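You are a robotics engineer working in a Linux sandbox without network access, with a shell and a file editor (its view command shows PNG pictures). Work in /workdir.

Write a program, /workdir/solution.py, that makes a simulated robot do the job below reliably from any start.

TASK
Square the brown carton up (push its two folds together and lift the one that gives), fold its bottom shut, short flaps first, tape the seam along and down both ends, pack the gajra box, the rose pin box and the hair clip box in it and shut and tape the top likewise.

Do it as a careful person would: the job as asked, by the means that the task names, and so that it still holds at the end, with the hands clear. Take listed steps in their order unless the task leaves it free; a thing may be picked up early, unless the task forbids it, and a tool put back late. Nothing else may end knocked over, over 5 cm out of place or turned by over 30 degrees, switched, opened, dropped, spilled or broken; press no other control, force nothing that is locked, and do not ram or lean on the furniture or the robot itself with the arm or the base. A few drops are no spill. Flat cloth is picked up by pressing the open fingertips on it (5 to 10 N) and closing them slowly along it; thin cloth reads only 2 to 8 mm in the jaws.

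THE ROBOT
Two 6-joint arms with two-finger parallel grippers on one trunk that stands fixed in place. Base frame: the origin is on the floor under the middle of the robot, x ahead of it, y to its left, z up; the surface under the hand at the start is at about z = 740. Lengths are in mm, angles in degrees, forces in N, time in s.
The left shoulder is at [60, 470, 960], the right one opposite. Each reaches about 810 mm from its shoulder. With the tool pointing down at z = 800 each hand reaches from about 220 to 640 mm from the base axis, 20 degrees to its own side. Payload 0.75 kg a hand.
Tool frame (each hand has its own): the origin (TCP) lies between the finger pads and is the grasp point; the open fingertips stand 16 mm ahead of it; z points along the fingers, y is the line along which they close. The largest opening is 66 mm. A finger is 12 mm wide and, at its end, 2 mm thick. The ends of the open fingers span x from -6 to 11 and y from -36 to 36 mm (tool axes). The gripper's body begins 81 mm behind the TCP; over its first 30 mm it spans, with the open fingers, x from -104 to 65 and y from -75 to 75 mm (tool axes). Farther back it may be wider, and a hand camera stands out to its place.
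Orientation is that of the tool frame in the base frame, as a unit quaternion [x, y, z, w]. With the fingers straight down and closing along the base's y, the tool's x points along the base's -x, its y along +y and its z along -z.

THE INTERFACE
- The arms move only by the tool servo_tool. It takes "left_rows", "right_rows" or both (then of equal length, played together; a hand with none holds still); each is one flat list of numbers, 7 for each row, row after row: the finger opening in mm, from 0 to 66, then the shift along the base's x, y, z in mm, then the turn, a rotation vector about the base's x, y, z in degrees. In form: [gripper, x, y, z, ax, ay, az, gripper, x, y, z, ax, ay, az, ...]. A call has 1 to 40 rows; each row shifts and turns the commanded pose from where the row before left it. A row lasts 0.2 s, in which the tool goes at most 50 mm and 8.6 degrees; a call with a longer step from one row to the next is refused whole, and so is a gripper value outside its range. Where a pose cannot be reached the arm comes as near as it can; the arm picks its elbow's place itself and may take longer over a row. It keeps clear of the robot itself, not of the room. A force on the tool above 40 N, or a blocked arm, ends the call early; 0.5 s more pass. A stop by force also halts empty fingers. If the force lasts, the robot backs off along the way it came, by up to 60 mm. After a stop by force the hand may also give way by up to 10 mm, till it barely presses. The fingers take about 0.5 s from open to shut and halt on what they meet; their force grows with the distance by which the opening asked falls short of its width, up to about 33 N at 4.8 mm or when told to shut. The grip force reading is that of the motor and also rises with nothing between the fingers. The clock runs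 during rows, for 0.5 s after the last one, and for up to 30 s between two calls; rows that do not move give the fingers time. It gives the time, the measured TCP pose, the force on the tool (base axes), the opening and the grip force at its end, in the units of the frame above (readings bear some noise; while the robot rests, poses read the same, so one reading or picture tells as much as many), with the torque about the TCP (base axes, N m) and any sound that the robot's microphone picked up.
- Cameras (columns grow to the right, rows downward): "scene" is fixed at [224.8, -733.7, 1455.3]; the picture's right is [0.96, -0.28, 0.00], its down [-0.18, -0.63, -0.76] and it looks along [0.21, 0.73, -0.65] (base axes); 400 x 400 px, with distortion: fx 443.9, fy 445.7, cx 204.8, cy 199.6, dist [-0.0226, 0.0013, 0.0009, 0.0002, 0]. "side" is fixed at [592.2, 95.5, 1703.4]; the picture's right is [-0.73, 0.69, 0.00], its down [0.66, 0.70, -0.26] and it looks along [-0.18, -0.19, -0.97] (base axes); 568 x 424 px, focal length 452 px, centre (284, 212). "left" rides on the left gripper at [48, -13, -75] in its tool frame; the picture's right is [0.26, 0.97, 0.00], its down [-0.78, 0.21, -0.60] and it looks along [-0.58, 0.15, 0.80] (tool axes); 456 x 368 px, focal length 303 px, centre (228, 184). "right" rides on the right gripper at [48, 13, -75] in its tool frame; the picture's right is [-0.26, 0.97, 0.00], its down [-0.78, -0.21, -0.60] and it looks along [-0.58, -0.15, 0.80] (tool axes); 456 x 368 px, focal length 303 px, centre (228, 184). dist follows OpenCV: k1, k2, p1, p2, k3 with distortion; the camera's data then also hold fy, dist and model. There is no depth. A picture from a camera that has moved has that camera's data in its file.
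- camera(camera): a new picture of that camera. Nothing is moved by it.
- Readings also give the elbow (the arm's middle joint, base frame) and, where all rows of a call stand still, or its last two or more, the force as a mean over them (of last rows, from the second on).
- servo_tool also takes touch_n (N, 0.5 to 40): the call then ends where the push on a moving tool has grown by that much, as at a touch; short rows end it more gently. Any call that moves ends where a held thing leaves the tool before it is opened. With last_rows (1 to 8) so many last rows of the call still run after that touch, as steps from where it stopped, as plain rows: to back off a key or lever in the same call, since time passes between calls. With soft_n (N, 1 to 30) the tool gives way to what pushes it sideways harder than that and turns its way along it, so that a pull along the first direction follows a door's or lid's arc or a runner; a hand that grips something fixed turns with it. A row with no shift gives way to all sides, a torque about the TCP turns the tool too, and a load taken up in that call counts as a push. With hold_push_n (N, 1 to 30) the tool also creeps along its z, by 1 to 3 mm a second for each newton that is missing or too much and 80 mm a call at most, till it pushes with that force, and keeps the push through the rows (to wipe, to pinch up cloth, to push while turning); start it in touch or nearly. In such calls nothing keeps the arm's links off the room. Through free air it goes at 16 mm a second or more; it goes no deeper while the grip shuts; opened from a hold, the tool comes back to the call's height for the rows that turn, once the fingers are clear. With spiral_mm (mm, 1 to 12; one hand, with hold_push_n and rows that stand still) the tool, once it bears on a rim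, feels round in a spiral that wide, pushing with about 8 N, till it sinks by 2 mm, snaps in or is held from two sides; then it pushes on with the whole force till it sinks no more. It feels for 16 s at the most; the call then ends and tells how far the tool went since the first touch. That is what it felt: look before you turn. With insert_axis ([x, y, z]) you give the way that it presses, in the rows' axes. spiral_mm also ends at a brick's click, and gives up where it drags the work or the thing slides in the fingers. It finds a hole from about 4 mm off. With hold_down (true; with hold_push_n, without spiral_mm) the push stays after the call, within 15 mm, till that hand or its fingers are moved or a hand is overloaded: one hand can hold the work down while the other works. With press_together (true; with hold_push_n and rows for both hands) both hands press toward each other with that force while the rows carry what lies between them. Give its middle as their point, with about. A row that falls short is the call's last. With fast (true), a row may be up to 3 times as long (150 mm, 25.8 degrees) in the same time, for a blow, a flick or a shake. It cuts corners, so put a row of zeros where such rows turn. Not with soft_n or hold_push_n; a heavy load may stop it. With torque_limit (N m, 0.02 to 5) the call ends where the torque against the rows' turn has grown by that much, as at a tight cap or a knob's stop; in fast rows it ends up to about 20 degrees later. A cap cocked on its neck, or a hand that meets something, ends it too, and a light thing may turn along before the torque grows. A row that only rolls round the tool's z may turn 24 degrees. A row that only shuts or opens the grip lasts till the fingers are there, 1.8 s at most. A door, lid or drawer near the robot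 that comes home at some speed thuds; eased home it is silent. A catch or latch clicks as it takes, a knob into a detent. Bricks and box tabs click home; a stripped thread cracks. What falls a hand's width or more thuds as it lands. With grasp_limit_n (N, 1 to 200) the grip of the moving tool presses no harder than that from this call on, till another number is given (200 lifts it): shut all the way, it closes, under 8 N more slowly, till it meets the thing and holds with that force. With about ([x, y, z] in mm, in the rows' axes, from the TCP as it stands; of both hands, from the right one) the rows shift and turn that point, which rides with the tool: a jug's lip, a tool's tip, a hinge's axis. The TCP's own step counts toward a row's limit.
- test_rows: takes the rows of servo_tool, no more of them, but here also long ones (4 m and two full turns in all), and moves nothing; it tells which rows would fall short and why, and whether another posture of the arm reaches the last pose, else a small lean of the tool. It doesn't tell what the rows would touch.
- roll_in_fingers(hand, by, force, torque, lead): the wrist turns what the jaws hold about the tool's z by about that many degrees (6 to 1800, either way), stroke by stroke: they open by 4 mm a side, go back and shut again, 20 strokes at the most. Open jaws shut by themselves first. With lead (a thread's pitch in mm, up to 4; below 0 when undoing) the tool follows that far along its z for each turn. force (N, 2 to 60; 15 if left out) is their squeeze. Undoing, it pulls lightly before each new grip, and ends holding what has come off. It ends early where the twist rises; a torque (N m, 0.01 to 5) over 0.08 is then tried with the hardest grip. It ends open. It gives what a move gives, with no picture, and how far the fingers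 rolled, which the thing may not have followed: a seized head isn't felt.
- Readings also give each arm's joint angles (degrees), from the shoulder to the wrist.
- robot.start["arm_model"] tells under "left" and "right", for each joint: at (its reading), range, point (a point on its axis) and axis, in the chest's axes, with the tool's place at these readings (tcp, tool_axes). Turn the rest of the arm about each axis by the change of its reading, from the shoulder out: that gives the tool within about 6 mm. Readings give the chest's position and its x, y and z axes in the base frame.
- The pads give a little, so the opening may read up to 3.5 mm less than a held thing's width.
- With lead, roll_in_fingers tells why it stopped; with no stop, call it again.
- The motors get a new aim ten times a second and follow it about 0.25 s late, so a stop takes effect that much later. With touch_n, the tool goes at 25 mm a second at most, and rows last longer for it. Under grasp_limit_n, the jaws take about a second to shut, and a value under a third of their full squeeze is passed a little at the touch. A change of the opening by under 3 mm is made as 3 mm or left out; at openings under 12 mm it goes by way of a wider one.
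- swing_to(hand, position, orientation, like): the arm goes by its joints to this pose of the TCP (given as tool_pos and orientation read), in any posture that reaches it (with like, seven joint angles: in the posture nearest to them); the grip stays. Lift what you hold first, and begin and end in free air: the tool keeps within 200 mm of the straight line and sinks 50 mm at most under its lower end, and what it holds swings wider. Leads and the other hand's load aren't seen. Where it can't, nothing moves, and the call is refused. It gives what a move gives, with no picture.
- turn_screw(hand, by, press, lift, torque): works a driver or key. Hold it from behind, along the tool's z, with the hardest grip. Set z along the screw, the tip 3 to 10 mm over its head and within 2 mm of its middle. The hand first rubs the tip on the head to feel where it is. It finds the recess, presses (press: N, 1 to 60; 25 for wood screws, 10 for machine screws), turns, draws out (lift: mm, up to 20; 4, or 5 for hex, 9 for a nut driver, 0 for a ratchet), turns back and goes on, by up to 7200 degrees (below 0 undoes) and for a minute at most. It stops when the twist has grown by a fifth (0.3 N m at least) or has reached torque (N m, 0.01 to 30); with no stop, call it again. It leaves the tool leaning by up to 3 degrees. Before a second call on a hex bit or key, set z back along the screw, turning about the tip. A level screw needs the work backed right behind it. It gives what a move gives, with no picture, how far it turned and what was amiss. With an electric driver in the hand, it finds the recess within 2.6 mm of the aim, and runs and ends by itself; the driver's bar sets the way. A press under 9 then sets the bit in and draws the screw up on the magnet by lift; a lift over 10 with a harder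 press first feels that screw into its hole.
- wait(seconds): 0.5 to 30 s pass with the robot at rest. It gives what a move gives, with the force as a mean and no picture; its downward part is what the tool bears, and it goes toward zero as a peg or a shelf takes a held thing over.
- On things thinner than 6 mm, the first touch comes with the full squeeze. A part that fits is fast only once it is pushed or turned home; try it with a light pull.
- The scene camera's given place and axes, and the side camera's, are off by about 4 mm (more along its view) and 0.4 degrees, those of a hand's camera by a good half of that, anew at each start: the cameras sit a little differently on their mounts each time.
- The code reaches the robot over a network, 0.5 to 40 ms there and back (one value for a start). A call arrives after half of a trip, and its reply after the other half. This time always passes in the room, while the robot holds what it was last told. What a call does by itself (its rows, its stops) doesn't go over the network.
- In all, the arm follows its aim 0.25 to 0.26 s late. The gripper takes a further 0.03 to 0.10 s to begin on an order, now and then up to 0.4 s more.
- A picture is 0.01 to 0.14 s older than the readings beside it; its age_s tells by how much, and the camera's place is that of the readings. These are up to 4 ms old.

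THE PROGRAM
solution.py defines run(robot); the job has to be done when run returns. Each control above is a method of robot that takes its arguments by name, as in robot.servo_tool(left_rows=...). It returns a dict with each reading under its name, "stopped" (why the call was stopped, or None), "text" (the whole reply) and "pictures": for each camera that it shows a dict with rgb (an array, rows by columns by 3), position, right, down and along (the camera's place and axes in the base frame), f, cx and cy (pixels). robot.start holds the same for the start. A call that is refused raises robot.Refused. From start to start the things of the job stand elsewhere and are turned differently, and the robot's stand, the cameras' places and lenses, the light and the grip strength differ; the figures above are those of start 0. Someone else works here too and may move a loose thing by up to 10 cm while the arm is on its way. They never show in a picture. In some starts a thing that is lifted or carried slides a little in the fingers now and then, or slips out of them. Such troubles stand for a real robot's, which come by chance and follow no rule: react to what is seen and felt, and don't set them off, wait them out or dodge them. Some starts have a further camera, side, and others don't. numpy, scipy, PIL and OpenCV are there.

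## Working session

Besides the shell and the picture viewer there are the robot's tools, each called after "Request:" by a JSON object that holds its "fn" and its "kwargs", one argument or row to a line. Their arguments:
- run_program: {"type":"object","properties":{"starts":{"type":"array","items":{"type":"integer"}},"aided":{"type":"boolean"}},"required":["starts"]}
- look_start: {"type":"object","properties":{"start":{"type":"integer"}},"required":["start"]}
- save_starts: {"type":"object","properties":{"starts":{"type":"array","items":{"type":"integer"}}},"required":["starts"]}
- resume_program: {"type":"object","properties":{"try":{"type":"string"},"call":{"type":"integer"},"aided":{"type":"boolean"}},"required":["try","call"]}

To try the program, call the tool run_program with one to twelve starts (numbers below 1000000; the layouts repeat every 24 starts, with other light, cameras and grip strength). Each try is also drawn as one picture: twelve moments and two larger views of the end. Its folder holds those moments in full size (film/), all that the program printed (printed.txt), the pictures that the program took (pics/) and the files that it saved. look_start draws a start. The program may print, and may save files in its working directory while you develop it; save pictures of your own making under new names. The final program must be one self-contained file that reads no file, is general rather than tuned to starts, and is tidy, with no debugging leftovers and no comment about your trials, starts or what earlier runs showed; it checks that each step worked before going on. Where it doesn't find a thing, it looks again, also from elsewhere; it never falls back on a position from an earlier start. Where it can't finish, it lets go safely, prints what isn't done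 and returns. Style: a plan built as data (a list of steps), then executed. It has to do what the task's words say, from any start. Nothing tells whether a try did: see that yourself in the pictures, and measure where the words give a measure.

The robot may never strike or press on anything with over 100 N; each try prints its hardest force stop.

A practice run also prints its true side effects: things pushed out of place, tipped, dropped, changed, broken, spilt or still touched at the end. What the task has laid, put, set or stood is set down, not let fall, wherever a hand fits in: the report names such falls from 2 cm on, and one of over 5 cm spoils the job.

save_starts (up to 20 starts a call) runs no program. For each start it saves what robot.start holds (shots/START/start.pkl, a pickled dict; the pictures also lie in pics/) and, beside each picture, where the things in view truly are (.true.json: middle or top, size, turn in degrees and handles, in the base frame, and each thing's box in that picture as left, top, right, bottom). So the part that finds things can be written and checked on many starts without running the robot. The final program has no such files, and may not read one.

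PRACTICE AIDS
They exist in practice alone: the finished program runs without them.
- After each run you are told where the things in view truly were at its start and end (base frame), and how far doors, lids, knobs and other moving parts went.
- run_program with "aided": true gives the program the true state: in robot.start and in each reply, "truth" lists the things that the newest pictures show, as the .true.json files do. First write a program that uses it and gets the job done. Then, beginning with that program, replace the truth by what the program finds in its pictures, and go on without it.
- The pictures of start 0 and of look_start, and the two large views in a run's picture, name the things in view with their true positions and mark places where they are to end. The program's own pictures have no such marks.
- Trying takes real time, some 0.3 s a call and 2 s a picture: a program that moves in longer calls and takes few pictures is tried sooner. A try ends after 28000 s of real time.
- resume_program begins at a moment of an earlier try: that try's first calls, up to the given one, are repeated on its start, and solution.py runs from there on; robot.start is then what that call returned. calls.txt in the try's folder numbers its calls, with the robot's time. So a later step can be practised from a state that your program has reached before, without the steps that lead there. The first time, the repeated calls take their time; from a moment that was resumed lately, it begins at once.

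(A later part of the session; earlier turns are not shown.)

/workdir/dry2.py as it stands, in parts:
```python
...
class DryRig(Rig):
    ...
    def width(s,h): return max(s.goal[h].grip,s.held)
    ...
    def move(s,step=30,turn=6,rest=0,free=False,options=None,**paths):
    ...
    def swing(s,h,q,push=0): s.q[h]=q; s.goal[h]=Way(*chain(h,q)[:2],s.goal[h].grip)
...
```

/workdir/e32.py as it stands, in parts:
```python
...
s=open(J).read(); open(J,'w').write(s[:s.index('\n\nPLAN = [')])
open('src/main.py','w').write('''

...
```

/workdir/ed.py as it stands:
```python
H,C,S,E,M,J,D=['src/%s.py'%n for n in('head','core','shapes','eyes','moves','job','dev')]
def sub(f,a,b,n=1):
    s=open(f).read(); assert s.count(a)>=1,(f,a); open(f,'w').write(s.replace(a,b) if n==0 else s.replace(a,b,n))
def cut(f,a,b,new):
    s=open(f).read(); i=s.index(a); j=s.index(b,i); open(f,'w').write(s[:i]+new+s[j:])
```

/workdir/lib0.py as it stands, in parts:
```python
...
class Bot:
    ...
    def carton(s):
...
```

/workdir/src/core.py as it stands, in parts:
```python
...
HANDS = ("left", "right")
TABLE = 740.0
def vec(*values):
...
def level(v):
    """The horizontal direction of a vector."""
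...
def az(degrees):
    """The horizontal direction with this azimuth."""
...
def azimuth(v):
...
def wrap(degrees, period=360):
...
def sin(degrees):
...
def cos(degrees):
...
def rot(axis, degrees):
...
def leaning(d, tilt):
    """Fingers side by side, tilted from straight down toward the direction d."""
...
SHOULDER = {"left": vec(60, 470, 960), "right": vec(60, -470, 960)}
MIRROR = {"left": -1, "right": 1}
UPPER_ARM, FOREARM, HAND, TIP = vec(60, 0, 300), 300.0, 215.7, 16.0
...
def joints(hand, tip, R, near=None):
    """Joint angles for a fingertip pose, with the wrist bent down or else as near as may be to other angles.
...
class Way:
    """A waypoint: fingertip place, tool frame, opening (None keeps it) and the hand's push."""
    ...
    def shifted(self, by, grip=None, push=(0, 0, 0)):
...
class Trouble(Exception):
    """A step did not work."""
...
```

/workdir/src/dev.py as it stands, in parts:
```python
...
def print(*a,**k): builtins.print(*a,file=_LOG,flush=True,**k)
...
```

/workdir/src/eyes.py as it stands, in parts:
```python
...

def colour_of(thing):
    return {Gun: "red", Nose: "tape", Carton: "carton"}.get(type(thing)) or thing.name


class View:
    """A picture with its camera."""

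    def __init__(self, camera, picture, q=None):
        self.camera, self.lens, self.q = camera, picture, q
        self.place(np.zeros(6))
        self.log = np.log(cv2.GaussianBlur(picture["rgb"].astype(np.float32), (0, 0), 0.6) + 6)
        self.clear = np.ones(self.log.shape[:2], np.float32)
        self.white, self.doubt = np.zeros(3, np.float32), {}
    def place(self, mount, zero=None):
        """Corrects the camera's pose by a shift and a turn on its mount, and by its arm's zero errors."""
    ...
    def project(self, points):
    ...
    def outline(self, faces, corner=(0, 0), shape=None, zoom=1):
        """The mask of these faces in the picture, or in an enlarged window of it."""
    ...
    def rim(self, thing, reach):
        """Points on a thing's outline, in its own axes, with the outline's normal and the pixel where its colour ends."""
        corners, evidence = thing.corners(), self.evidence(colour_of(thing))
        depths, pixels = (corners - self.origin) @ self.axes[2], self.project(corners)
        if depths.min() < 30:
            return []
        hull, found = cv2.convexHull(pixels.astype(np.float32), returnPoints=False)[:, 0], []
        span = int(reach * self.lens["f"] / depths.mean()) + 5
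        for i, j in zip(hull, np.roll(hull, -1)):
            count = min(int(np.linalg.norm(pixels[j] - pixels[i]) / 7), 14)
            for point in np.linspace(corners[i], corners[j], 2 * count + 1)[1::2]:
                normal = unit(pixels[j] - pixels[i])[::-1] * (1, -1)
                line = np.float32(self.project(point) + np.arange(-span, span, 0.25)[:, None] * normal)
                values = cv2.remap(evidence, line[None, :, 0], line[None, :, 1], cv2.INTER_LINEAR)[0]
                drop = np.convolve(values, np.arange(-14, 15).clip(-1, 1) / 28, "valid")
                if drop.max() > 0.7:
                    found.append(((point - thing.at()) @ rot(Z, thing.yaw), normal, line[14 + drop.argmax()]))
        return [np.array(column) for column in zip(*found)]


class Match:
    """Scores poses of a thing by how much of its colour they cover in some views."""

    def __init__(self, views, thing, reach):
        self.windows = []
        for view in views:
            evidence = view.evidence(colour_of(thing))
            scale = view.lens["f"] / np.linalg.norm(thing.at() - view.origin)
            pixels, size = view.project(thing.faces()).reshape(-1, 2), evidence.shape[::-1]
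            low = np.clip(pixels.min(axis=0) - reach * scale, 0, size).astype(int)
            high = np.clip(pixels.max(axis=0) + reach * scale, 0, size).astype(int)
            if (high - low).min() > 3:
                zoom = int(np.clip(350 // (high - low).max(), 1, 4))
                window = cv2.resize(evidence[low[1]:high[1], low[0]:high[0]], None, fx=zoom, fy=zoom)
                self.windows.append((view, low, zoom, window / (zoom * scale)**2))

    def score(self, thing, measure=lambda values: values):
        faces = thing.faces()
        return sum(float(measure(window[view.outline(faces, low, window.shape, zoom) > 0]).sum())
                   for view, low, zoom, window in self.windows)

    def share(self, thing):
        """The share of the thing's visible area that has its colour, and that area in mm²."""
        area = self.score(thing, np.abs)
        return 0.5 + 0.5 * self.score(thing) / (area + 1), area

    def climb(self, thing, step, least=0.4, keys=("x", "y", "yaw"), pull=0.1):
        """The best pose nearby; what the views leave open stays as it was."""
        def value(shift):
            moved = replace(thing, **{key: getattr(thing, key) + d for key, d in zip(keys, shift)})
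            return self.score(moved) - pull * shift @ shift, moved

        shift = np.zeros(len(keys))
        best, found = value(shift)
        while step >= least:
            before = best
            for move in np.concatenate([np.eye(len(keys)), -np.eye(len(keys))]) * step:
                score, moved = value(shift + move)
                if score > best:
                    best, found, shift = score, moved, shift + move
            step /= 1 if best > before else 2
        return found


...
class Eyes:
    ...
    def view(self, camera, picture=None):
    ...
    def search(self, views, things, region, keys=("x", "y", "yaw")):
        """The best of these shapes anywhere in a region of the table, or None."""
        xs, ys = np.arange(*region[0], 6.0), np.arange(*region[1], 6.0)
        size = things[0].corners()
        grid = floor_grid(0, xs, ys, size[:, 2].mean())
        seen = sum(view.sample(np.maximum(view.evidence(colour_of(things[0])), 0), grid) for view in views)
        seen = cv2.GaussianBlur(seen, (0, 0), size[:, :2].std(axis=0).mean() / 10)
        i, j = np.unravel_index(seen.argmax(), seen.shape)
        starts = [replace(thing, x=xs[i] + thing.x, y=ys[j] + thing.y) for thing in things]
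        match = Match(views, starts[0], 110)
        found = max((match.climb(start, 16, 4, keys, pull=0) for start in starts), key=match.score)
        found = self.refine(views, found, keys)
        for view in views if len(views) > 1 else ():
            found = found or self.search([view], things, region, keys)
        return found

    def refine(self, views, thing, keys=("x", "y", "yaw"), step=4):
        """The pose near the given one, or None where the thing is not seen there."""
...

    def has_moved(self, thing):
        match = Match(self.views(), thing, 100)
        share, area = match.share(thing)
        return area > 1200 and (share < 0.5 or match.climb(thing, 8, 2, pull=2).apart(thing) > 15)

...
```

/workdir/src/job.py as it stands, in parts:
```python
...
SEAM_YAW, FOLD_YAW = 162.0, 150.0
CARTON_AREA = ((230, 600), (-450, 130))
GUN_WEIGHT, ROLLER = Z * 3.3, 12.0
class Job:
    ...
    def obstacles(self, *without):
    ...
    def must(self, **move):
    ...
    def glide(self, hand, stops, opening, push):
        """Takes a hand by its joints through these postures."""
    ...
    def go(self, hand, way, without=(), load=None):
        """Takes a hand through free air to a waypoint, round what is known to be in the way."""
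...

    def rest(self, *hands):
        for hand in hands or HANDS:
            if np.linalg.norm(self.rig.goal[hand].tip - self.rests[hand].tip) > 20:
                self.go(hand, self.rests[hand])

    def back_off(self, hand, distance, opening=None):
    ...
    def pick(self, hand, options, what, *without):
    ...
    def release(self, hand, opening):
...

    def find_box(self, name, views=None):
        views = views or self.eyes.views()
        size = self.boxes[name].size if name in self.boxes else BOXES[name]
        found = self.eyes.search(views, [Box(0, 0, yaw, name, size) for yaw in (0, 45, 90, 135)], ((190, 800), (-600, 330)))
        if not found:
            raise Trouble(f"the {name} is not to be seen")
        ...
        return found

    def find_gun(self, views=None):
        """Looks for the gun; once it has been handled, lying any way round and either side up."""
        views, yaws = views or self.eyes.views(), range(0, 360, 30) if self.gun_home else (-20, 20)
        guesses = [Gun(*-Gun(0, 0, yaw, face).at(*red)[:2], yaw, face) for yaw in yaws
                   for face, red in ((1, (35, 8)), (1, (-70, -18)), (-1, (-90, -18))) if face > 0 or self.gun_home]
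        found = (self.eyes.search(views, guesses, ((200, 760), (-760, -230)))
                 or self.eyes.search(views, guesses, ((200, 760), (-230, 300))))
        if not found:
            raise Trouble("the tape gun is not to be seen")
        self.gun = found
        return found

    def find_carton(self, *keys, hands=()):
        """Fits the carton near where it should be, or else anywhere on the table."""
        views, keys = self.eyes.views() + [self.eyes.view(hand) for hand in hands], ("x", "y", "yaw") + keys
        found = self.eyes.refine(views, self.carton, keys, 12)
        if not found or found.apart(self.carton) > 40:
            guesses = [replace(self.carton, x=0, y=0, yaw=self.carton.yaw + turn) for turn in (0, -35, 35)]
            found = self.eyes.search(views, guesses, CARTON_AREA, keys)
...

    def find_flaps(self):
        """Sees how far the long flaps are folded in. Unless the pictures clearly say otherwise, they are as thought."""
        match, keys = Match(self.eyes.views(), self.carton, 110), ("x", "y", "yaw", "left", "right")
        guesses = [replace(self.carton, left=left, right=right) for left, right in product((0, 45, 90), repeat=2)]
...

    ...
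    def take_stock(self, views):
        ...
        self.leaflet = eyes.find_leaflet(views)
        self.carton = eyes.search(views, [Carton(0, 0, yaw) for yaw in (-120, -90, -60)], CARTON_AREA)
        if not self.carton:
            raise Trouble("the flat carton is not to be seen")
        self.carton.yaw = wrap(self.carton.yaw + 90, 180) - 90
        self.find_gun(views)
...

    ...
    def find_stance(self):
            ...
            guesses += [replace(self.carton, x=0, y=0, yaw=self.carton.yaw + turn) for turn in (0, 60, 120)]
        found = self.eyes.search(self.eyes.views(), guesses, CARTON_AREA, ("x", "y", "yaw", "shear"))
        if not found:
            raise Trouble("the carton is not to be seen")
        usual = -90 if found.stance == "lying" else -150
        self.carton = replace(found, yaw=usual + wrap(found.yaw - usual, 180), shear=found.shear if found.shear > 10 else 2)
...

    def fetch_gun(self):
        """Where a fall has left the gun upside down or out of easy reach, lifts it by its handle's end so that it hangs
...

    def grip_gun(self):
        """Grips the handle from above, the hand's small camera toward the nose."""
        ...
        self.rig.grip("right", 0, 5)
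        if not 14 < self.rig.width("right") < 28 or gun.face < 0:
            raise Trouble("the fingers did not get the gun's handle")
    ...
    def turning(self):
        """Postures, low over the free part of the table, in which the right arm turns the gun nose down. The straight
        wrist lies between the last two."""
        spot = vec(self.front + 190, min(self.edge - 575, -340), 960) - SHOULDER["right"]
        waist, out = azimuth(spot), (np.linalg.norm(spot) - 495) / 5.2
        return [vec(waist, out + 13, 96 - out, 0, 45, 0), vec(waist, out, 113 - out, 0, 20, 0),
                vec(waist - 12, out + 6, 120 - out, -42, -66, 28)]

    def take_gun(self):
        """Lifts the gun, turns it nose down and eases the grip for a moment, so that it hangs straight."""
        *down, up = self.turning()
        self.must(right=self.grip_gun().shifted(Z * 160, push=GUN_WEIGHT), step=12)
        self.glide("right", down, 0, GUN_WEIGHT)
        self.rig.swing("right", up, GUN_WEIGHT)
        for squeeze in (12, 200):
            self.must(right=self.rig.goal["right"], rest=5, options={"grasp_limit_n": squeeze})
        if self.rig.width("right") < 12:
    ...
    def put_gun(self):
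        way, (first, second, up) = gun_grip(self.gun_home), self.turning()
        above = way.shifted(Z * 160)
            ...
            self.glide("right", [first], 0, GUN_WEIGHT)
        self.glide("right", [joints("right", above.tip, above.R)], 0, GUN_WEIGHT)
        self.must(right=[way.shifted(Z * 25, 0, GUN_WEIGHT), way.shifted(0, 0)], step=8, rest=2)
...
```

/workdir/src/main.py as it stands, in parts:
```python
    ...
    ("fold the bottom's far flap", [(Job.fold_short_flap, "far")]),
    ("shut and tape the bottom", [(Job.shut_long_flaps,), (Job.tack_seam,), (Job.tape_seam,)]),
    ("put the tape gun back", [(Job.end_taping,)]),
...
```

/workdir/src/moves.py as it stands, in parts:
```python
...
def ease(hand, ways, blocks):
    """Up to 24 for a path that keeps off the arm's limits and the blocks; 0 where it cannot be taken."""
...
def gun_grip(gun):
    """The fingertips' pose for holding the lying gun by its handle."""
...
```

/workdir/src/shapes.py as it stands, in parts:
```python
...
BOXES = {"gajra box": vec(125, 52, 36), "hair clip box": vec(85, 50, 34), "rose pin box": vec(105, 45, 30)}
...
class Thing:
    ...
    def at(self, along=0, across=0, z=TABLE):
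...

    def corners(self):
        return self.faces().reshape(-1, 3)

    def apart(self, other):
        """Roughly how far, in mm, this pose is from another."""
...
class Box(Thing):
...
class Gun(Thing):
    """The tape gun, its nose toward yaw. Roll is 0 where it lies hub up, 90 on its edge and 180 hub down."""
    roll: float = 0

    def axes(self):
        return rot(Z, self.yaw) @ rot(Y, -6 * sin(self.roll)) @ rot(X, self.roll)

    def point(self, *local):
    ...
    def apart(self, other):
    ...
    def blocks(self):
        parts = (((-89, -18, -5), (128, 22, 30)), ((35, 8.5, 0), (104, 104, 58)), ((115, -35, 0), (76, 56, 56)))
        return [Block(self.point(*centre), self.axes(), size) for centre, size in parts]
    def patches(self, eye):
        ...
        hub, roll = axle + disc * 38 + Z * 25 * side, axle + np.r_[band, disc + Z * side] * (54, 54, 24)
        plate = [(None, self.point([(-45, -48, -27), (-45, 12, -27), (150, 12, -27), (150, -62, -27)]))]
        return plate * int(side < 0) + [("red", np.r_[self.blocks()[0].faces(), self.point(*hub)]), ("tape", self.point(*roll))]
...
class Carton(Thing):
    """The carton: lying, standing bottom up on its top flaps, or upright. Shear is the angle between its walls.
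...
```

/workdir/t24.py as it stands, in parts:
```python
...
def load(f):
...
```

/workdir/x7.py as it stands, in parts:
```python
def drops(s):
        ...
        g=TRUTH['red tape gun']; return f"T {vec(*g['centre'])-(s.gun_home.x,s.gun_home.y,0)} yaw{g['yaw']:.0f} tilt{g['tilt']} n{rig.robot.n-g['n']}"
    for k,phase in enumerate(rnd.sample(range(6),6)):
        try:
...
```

View /workdir/v/a.png

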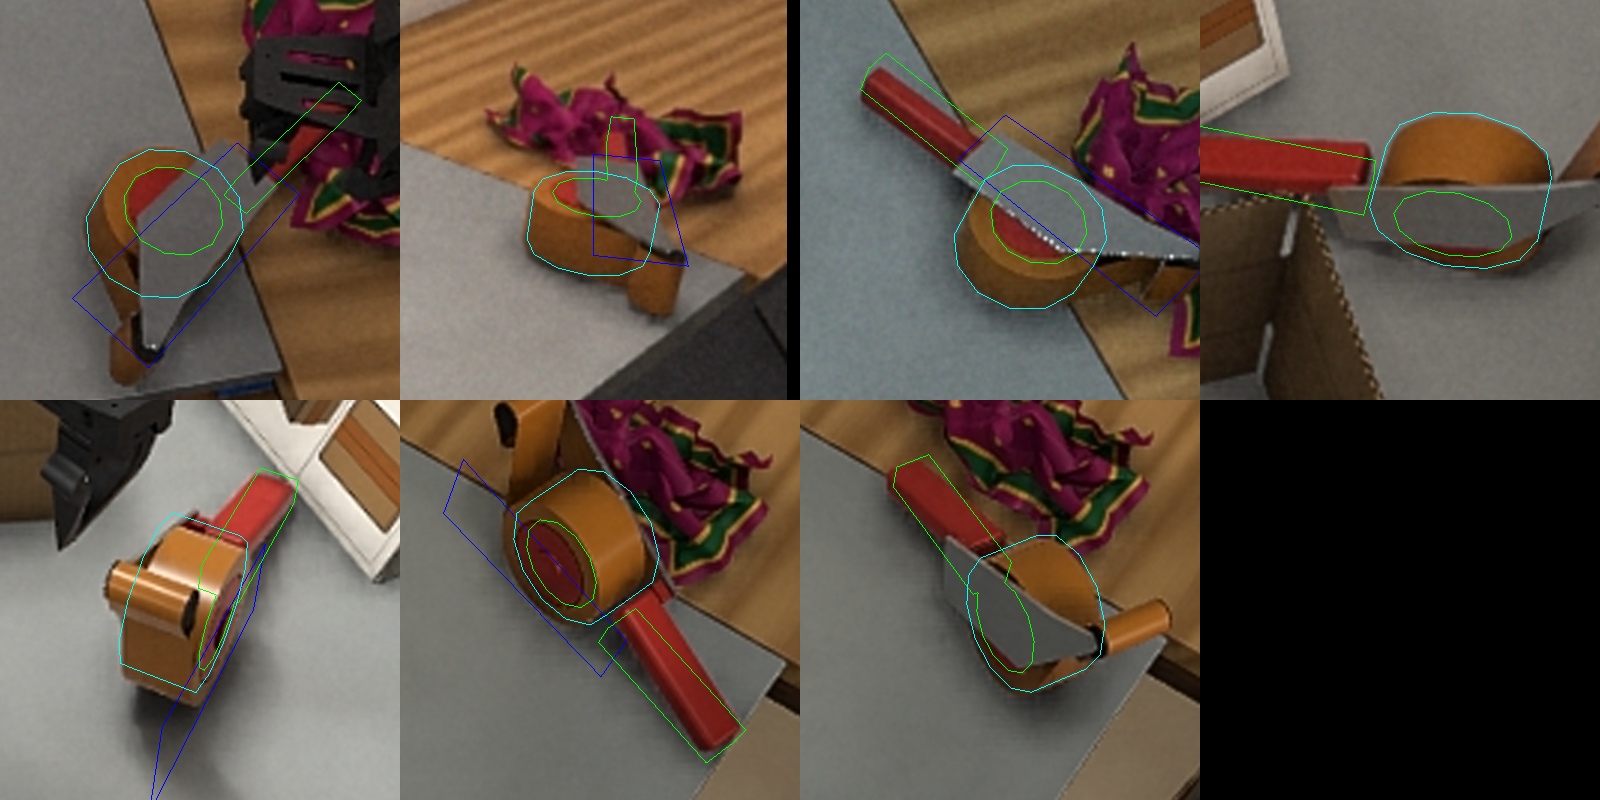

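```bash
cd /workdir && cat > e48.py <<'EOF'
from ed import *
sub(S,'Roll is 0 where it lies hub up, 90 on its edge and 180 hub down.','Roll is 0 where it lies hub up, 90 standing on the tape and 180 hub down.')
sub(S,'return rot(Z, self.yaw) @ rot(Y, -6 * sin(self.roll)) @ rot(X, self.roll)','return rot(Z, self.yaw) @ rot(Y, {0: 0, 90: -21, 180: -4}[self.roll]) @ rot(X, -self.roll)')
sub(S,'    roll: float = 0\n','    roll: int = 0\n')
sub(S,'((-89, -18, -5), (128, 22, 30))','((-89, -18, 0), (128, 22, 36))')
sub(S,'[(-45, -48, -27), (-45, 12, -27), (150, 12, -27), (150, -62, -27)]','[(-45, -40, -27), (-45, 8, -27), (55, 28, -27), (155, -58, -27)]')
sub(S,'''    def corners(self):
''','''    def colour(self):
        return {Gun: "red", Nose: "tape", Carton: "carton"}.get(type(self)) or self.name

    def patches(self, eye):
        """Its colours with their faces, as seen from a place; each hides the later ones."""
        return [(self.colour(), self.faces())]

    def corners(self):
''')
cut(E,'def colour_of(thing):','class View','')
sub(E,'colour_of(things[0])','things[0].colour()'); sub(E,'corners, evidence = thing.corners(), self.evidence(colour_of(thing))','corners, evidence = thing.corners(), self.evidence(thing.colour())')
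cut(E,'        for view in views:\n            evidence = view.evidence(colour_of','    def share(self','''        for view in views:
            scale = view.lens["f"] / np.linalg.norm(thing.at() - view.origin)
            pixels, size = view.project(thing.corners()), view.clear.shape[::-1]
            low = np.clip(pixels.min(axis=0) - reach * scale, 0, size).astype(int)
            high = np.clip(pixels.max(axis=0) + reach * scale, 0, size).astype(int)
            if (high - low).min() > 3:
                zoom, part = int(np.clip(350 // (high - low).max(), 1, 4)), np.s_[low[1]:high[1], low[0]:high[0]]
                evidence = {colour: cv2.resize(view.evidence(colour)[part], None, fx=zoom, fy=zoom) / (zoom * scale)**2
                            for colour, _ in thing.patches(view.origin) if colour}
                self.windows.append((view, low, tuple((high - low)[::-1] * zoom), zoom, evidence))

    def score(self, thing, measure=lambda values: values):
        total = 0.0
        for view, *window, evidence in self.windows:
            hidden = 0
            for colour, faces in thing.patches(view.origin):
                mask = view.outline(faces, *window)
                total += float(measure(evidence[colour][mask > hidden]).sum()) if colour else 0
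                hidden = hidden | mask
        return total

''')
sub(E,'"""Scores poses of a thing by how much of its colour they cover in some views."""','"""Scores poses of a thing by how much of its colours they cover in some views."""')
cut(J,'        guesses = [Gun(*-Gun','        found = (self.eyes.search(views, guesses, ((200, 760), (-760','''        reddest = ((0, 35, 8), (0, -70, -18), (90, -90, -18), (90, 10, 0), (180, -90, -18))
        guesses = [Gun(*-Gun(0, 0, yaw, roll).point(x, y, 0)[:2], yaw, roll)
                   for yaw in yaws for roll, x, y in reddest if self.gun_home or not roll]
''')
sub(J,'once it has been handled, lying any way round and either side up.','once it has been handled, any way round and with any side up.')
EOF
python3 e48.py; cat > t25.py <<'EOF'
__name__='x'; exec(open('t24.py').read())
import time
job=object.__new__(Job); job.eyes=object.__new__(Eyes); job.gun_home=True
for f in sys.argv[1:]:
  for tag,views,g,T in load(f'v/drops{f}.pkl'):
    o=f'{tag} {g.x:.0f},{g.y:.0f},{g.yaw:.0f} r{g.roll}:'
    for vs in(views,views[:1],views[1:]):
        t=time.time()
        try: r=job.find_gun(vs); o+=f' | {r.x-g.x:.0f},{r.y-g.y:.0f},{wrap(r.yaw-g.yaw):.0f} r{r.roll} sh%.2f a%.0f {time.time()-t:.0f}s'%Match(vs,r,20).share(r)
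        except Trouble: o+=' | none'
    print(o)
EOF
OMP_NUM_THREADS=1 python3 t25.py 108; grep -n "gun" t*.py sc*.py g*.py | grep -i "find_gun\|take_stock" | head -5; grep -ln "take_stock" *.py
```

```text
108_1/8@169 419,-577,59 r0: | 3,3,2 r0 sh0.87 a25756 10s | 2,3,2 r0 sh0.90 a12372 5s | 6,5,1 r0 sh0.84 a13533 6s
108_1/8@180 390,-615,122 r180: | -1,2,0 r180 sh0.85 a11946 12s | -5,-0,-5 r180 sh0.90 a4389 4s | -2,6,0 r180 sh0.88 a7090 6s
108_10/8@189 463,-402,51 r0: | 4,1,0 r0 sh0.86 a27580 7s | 1,3,0 r0 sh0.88 a15201 3s | 6,0,1 r0 sh0.90 a11935 3s
108_10/8@204 514,-524,-157 r180: | 0,-3,-0 r180 sh0.84 a15846 9s | -3,-3,1 r180 sh0.84 a10871 3s | 4,-3,0 r180 sh0.91 a4928 3s
108_10/8@219 462,-400,19 r0: | 6,0,1 r0 sh0.86 a29639 7s | 2,2,-1 r0 sh0.88 a15146 4s | 8,-1,1 r0 sh0.89 a13973 5s
108_21/8@186 480,-264,-140 r90: | -2,2,0 r90 sh0.79 a18773 12s | -2,1,0 r90 sh0.84 a10766 5s | 0,4,0 r90 sh0.71 a8132 6s
108_22/8@165 460,-409,93 r0: | 0,-1,0 r0 sh0.90 a22468 9s | 1,0,1 r0 sh0.88 a15149 5s | -11,-2,-16 r0 sh0.96 a6781 4s
108_22/8@180 412,-312,-162 r0: | 0,-4,0 r0 sh0.87 a26482 13s | 1,-5,0 r0 sh0.90 a15033 5s | -1,-6,1 r0 sh0.88 a10580 6s
108_22/8@219 410,-492,10 r0: | 5,-1,0 r0 sh0.90 a18716 7s | 4,-2,1 r0 sh0.91 a18552 3s | none
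108_23/8@191 403,-484,-16 r90: | 7,-5,-1 r90 sh0.90 a20524 9s | 6,-4,0 r90 sh0.92 a17847 4s | none
108_23/8@209 380,-474,151 r90: | 2,3,1 r90 sh0.81 a11735 9s | 4,2,1 r90 sh0.81 a9240 6s | 2,-3,-0 r90 sh0.93 a2109 5s
t21.py:9:    try: g=job.find_gun(views)
t25.py:9:        try: r=job.find_gun(vs); o+=f' | {r.x-g.x:.0f},{r.y-g.y:.0f},{wrap(r.yaw-g.yaw):.0f} r{r.roll} sh%.2f a%.0f {time.time()-t:.0f}s'%Match(vs,r,20).share(r)
e32.py
solution.py
```

```bash
cd /workdir && cat > e49.py <<'EOF'
from ed import *
cut(J,'    def find_gun(self','    def find_carton','''    def find_gun(self, views=None):
        """Looks for the gun lying hub up and nose ahead, and failing that, any way round and with any side up."""
        def search(yaws, rolls, region):
            reddest = ((0, 35, 8), (0, -70, -18), (90, -90, -18), (90, 10, 0), (180, -90, -18))
            guesses = [Gun(*-Gun(0, 0, yaw, roll).point(x, y, 0)[:2], yaw, roll)
                       for yaw in yaws for roll, x, y in reddest if roll in rolls]
            return self.eyes.search(views, guesses, ((200, 760), region))

        views, anyhow = views or self.eyes.views(), (range(0, 360, 30), (0, 90, 180) if self.gun_home else (0,))
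        found = search((-20, 20), (0,), (-690, -280))
        if not found or Match(views, found, 10).share(found)[0] < 0.82:
            found = search(*anyhow, (-760, -230)) or search(*anyhow, (-230, 300))
        if not found:
            raise Trouble("the tape gun is not to be seen")
        self.gun = found
        return found

''')
cut(J,'    def fetch_gun(self','    def grip_gun','''    def tip_gun_over(self, gun):
        """Pushes a gun that stands on its tape over, so that its hub comes up."""
        options = []
        for tilt, turn in product((0, 20, 40), (0, -40, 40)):
            R = leaning(rot(Z, turn) @ level(gun.at() - SHOULDER["right"]), tilt)
            ways = [Way(gun.at(35, across, z), R, 0) for across, z in ((58, 880), (58, 828), (-35, 828), (-35, 890))]
            options.append((tilt / 10 + abs(turn) / 10, ways[:2] + ways[:1] + ways[3:], ways))
        ways = self.pick("right", options, "the fallen gun")
        self.go("right", ways[0])
        self.must(right=ways[1:], step=7)

    def hoist_gun(self, gun):
        """Lifts the gun by its handle's end, so that it hangs in the fingers, and lays it down hub up in its place."""
        def raised(gun, angle, tilt, roll, side=0):
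            tip = gun.at(141 - 266 * cos(angle), -18 * cos(gun.roll), TABLE + 8 + 266 * sin(angle))
            return Way(tip, rot(az(gun.yaw), side) @ leaning(az(gun.yaw), tilt) @ rot(Z, roll))

        def within_reach(way):
            wrist = way.tip - way.R[:, 2] * HAND - SHOULDER["right"]
            out, roll = np.hypot(*wrist[:2]), joints("right", way.tip, way.R)[5]
            shift = np.clip(out, 280, np.sqrt(575**2 - wrist[2]**2)) - out
            return Way(way.tip + level(wrist) * shift, way.R @ rot(Z, np.clip(roll, -160, 160) - roll), 0, GUN_WEIGHT)

        options = []
        for roll, tilt, side in product((0, 180), (0, 25, -25, 45, -45), (0, 15, -15, 30, -30)):
            way = raised(gun, 0, tilt, roll, side)
            lift = [within_reach(raised(gun, angle, tilt * share, roll, side * share).shifted(Z * up))
                    for angle, share, up in ((25, 1, 0), (55, 0.7, 0), (85, 0.4, 0), (85, 0.4, 45))]
            lay = [within_reach(raised(self.gun_home, angle, angle / 2.5, roll + gun.roll).shifted(Z * up))
                   for angle, up in ((80, 50), (75, 0), (50, 0), (25, 0), (0, 4))]
            ways = [way.shifted(-way.R[:, 2] * 70, 55), way, *lift]
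            options.append((abs(tilt) / 12 + abs(side) / 4 + 3 * (roll != gun.roll), ways, (ways, lay)))
        (above, way, *lift), lay = self.pick("right", options, "the fallen gun", gun)
        self.go("right", above)
        self.must(right=way, step=6, rest=1)
        self.rig.move(right=way.shifted(0, 0), rest=7, options={"grasp_limit_n": 20})
        if self.rig.width("right") > 14:
            self.must(right=lift, step=12, turn=4)
            self.glide("right", [joints("right", lay[0].tip, lay[0].R)], 0, GUN_WEIGHT)
            self.must(right=lay[1:], step=10, turn=4, rest=2)
        self.release("right", 55)
        self.back_off("right", 80)

    def fetch_gun(self):
        """Sets the gun right where a fall has left it with the wrong side up or out of easy reach."""
        for attempt in range(4 if self.gun_home else 0):
            gun = self.find_gun()
            way = gun_grip(gun)
            if gun.roll == 90:
                self.tip_gun_over(gun)
            elif gun.roll or way.tip[1] < self.edge - 790 or not ease("right", [way, way.shifted(Z * 160)], self.obstacles(gun)[1:]):
                self.hoist_gun(gun)
            else:
                return
            self.rest("right")

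''')
sub(J,' or gun.face < 0:',' or gun.roll:')
cut(J,'        """Postures, low over the free part','        for squeeze in (12, 200)','''        """Postures, low over the free part of the table, in which the right arm turns the gun nose down. The straight
        wrist lies between the middle two."""
        spot = vec(self.front + 190, min(self.edge - 585, -340), 960) - SHOULDER["right"]
        waist, out = azimuth(spot), (np.linalg.norm(spot) - 495) / 5.2
        return [vec(waist, out + 13, 96 - out, 0, 45, 0), vec(waist, out, 113 - out, 0, 21, 0),
                vec(waist, out, 113 - out, 0, -21, 0), vec(waist - 12, out + 6, 120 - out, -42, -66, 28)]

    def take_gun(self):
        """Lifts the gun, turns it nose down and eases the grip for a moment, so that it hangs straight."""
        turning = self.turning()
        self.must(right=self.grip_gun().shifted(Z * 160, push=GUN_WEIGHT), step=12)
        self.glide("right", turning[:2], 0, GUN_WEIGHT)
        self.rig.swing("right", turning[2], GUN_WEIGHT)
        self.glide("right", turning[3:], 0, GUN_WEIGHT)
''')
cut(J,'        way, (first, second, up) =','        self.glide("right", [joints("right", above.tip','''        way, turning = gun_grip(self.gun_home), self.turning()
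        above = way.shifted(Z * 160)
        if self.rig.q["right"][4] < 0:
            self.glide("right", turning[:1:-1], 0, GUN_WEIGHT)
            self.rig.swing("right", turning[1], GUN_WEIGHT)
            self.glide("right", turning[:1], 0, GUN_WEIGHT)
''')
EOF
python3 e49.py; cat > t26.py <<'EOF'
exec(open('off.py').read())
import time
from multiprocessing import Pool
def one(d):
    st=pickle.load(open(d+'/start.pkl','rb'))
    class R:
        start=st
        def camera(s,camera): return st
    job=Job(R()); views=job.eyes.views(); T={t['name']:t for f in glob.glob(d+'/pics/*.true.json') for t in (lambda j:j if isinstance(j,list) else j['things'])(json.load(open(f)))}
    g=T.get('red tape gun')
    if not g: return None
    t=time.time()
    try: r=job.find_gun(views)
    except Trouble: return d,'none'
    return d[6:],vec(r.x-g['centre'][0],r.y-g['centre'][1],wrap(r.yaw-g['yaw'])),'%.2f %.0f'%Match(views,r,10).share(r),round(time.time()-t)
if __name__=='__main__':
    rs=[r for r in Pool(4).map(one,sorted(glob.glob('shots/*'))) if r]
    E=np.array([r[1] for r in rs if len(r)>2]); print(len(rs),np.median(E,axis=0).round(1).tolist(),np.median(abs(E),axis=0).round(1).tolist())
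    for r in rs:
        if len(r)==2 or abs(r[1]).max()>12 or r[3]>1: print(*r)
EOF
nproc; OMP_NUM_THREADS=1 python3 t26.py
```

```text
2
34 [0.9, 1.5, 0.8] [2.2, 4.2, 1.0]
0 [ 2.  4. -1.] 0.90 26298 3
1 [ 1. 10.  0.] 0.81 16052 13
110053 [ 1. -5. -1.] 0.92 28817 3
12 [ 380. -503.  144.] 0.91 2722 17
120054 [-1. -4. -4.] 0.81 20652 15
130055 [-1.  7.  5.] 0.95 2529 3
140056 [-2.  8. -2.] 0.85 14827 3
15 [ 4. -5. -1.] 0.86 22322 3
160058 [-2. -2.  0.] 0.88 10071 3
190061 [5. 9. 0.] 0.87 28779 2
2 [8. 1. 0.] 0.87 13851 2
2045 [-6. -4.  1.] 0.91 16136 3
210063 [-1. -3.  2.] 0.88 17557 3
24 [-0.  7. -1.] 0.87 17616 3
26 [ 227. -455.   68.] 0.97 2009 17
29 [-3.  3.  0.] 0.89 24547 2
30 [-4.  3. -1.] 0.88 9016 4
3046 [ 146. -233.    0.] 1.00 1633 2
31 [1. 5. 0.] 0.88 18427 3
32 [3. 7. 1.] 0.81 29619 13
33 [0. 9. 6.] 0.81 16100 12
38 [1. 4. 2.] 0.91 23025 2
39 [-1.  0.  0.] 0.86 34099 2
4 [ 1. -1.  2.] 0.81 33789 11
4047 [-0. -2.  2.] 0.84 29709 2
41 [5. 5. 1.] 0.89 17705 2
5 [8. 6. 0.] 0.84 17643 3
51048 [5. 0. 2.] 0.93 13522 3
6 [-1.  1.  2.] 0.90 24174 3
61049 [-0.  3.  2.] 0.86 8152 3
7 [ 1. -1.  6.] 0.84 10257 3
71050 [-6.  2.  2.] 0.85 14447 2
81051 [ 2. -0.  0.] 0.85 27131 2
910052 [  9. -10.  16.] 0.90 17703 2
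```

```bash
cd /workdir && cat > e50.py <<'EOF'
from ed import *
cut(J,'    def find_box(self','    def find_flaps','''    def look_about(self):
        """Swings the resting arms, to see with their cameras and past them."""
        views, free = [], [hand for hand in HANDS if self.is_resting(hand)]
        for turn in (-20, 20):
            for hand in free:
                self.glide(hand, [vec(25 - 10 * MIRROR[hand] + turn, -22, 105, 0, 100, 0)], 66, np.zeros(3))
                views.append(self.eyes.view(hand))
            views += self.eyes.views()
        for hand in free:
            self.rest(hand)
        return views

    def find(self, name, search, views=None):
        """What a search finds in the fixed cameras' pictures, or else from elsewhere."""
        found = search(views or self.eyes.views()) or search(self.look_about())
        if not found:
            raise Trouble(f"the {name} is not to be seen")
        return found

    def find_box(self, name, views=None):
        size = self.boxes[name].size if name in self.boxes else BOXES[name]
        guesses = [Box(0, 0, yaw, name, size) for yaw in (0, 45, 90, 135)]
        self.boxes[name] = self.find(name, lambda views: self.eyes.search(views, guesses, BOX_AREA), views)
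        return self.boxes[name]

    def find_gun(self, views=None):
        self.gun = self.find("tape gun", lambda views: self.eyes.find_gun(views, (0, 90, 180) if self.gun_home else (0,)), views)
        return self.gun

    def find_carton(self, *keys, hands=()):
        """Fits the carton near where it should be, or else anywhere on the table."""
        def search(views):
            found = self.eyes.refine(views, self.carton, POSE + keys, 12)
            if found and found.apart(self.carton) < 40:
                return found
            guesses = [replace(self.carton, x=0, y=0, yaw=self.carton.yaw + turn) for turn in (0, -35, 35)]
            return self.eyes.search(views, guesses, CARTON_AREA, POSE + keys)

        self.carton = self.find("carton", search, self.eyes.views() + [self.eyes.view(hand) for hand in hands])
        return self.carton

''')
sub(J,'CARTON_AREA = ((230, 600), (-450, 130))','CARTON_AREA, BOX_AREA = ((230, 600), (-450, 130)), ((190, 800), (-600, 330))')
sub(J,'''    def rest(self, *hands):
        for hand in hands or HANDS:
            if np.linalg.norm(self.rig.goal[hand].tip - self.rests[hand].tip) > 20:''','''    def is_resting(self, hand):
        return np.linalg.norm(self.rig.goal[hand].tip - self.rests[hand].tip) < 20

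    def rest(self, *hands):
        for hand in hands or HANDS:
            if not self.is_resting(hand):''')
sub(J,'''        self.carton = eyes.search(views, [Carton(0, 0, yaw) for yaw in (-120, -90, -60)], CARTON_AREA)
        if not self.carton:
            raise Trouble("the flat carton is not to be seen")
''','''        guesses = [Carton(0, 0, yaw) for yaw in (-120, -90, -60)]
        self.carton = self.find("flat carton", lambda views: eyes.search(views, guesses, CARTON_AREA), views)
''')
sub(J,'''        found = self.eyes.search(self.eyes.views(), guesses, CARTON_AREA, ("x", "y", "yaw", "shear"))
        if not found:
            raise Trouble("the carton is not to be seen")
''','''        found = self.find("carton", lambda views: self.eyes.search(views, guesses, CARTON_AREA, POSE + ("shear",)))
''')
sub(J,'("x", "y", "yaw", "left", "right")','POSE + ("left", "right")')
sub(E,'keys=("x", "y", "yaw")','keys=POSE',0)
sub(E,'PLATE = ','POSE = ("x", "y", "yaw")\nPLATE = ')
sub(E,'    def has_moved(self','''    def find_gun(self, views, rolls):
        """The gun lying hub up and nose ahead or, failing that, any way round and with any of these rolls."""
        for yaws, sides, region, least in (((-20, 20), (0,), (-690, -280), 0.8), (range(0, 360, 30), rolls, (-760, -230), 0.65),
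                                           (range(0, 360, 30), rolls, (-230, 300), 0.75)):
            guesses = [Gun(*-Gun(0, 0, yaw, roll).point(*reddest, 0)[:2], yaw, roll)
                       for yaw, roll, reddest in product(yaws, sides, ((35, 8), (-80, -18)))]
            found = self.search(views, guesses, ((200, 760), region))
            share, area = Match(views, found, 10).share(found) if found else (0, 0)
            if share > least and area > 4000:
                return found

    def has_moved(self''')
sub('src/main.py','[(Job.shut_long_flaps,), (Job.tack_seam,)','[(Job.fetch_gun,), (Job.shut_long_flaps,), (Job.tack_seam,)',0)
EOF
python3 e50.py; OMP_NUM_THREADS=1 python3 t26.py | awk 'NR==1 || /none/'; sed -i 's/job.gun_home=True/job.gun_home=True; job.look_about=lambda:vs/' t25.py; OMP_NUM_THREADS=1 python3 t25.py 108 | cut -c1-70; sed -i 's/range(6),6)/[0,1,1,2,3,4,4,5],8)/' x7.py; ./b.py x=7
```

```text
34 [1.0, 1.5, 1.0] [2.3, 3.9, 1.0]
shots/3046 none
108_1/8@169 419,-577,59 r0: | 2,3,2 r0 sh0.86 a25809 2s | 2,2,2 r0 sh0
108_1/8@180 390,-615,122 r180: | -2,3,0 r180 sh0.86 a11869 20s | -4,0,
108_10/8@189 463,-402,51 r0: | 4,1,0 r0 sh0.86 a27568 1s | 1,3,0 r0 sh
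108_10/8@204 514,-524,-157 r180: | 1,-3,-0 r180 sh0.84 a15839 18s | -1
108_10/8@219 462,-400,19 r0: | 5,-0,0 r0 sh0.86 a29577 1s | 2,2,1 r0 s
108_21/8@186 480,-264,-140 r90: | -1,3,0 r90 sh0.78 a18868 16s | -2,1,
108_22/8@165 460,-409,93 r0: | 0,-1,0 r0 sh0.90 a22468 12s | 1,0,1 r0 
108_22/8@180 412,-312,-162 r0: | -0,-4,0 r0 sh0.87 a26445 15s | -0,-4,
108_22/8@219 410,-492,10 r0: | 4,-1,-1 r0 sh0.90 a18756 1s | 4,-1,-1 r
108_23/8@191 403,-484,-16 r90: | 6,-5,-1 r90 sh0.90 a20462 13s | 6,-4,
108_23/8@209 380,-474,151 r90: | 1,2,1 r90 sh0.82 a11668 14s | 4,2,2 r
```

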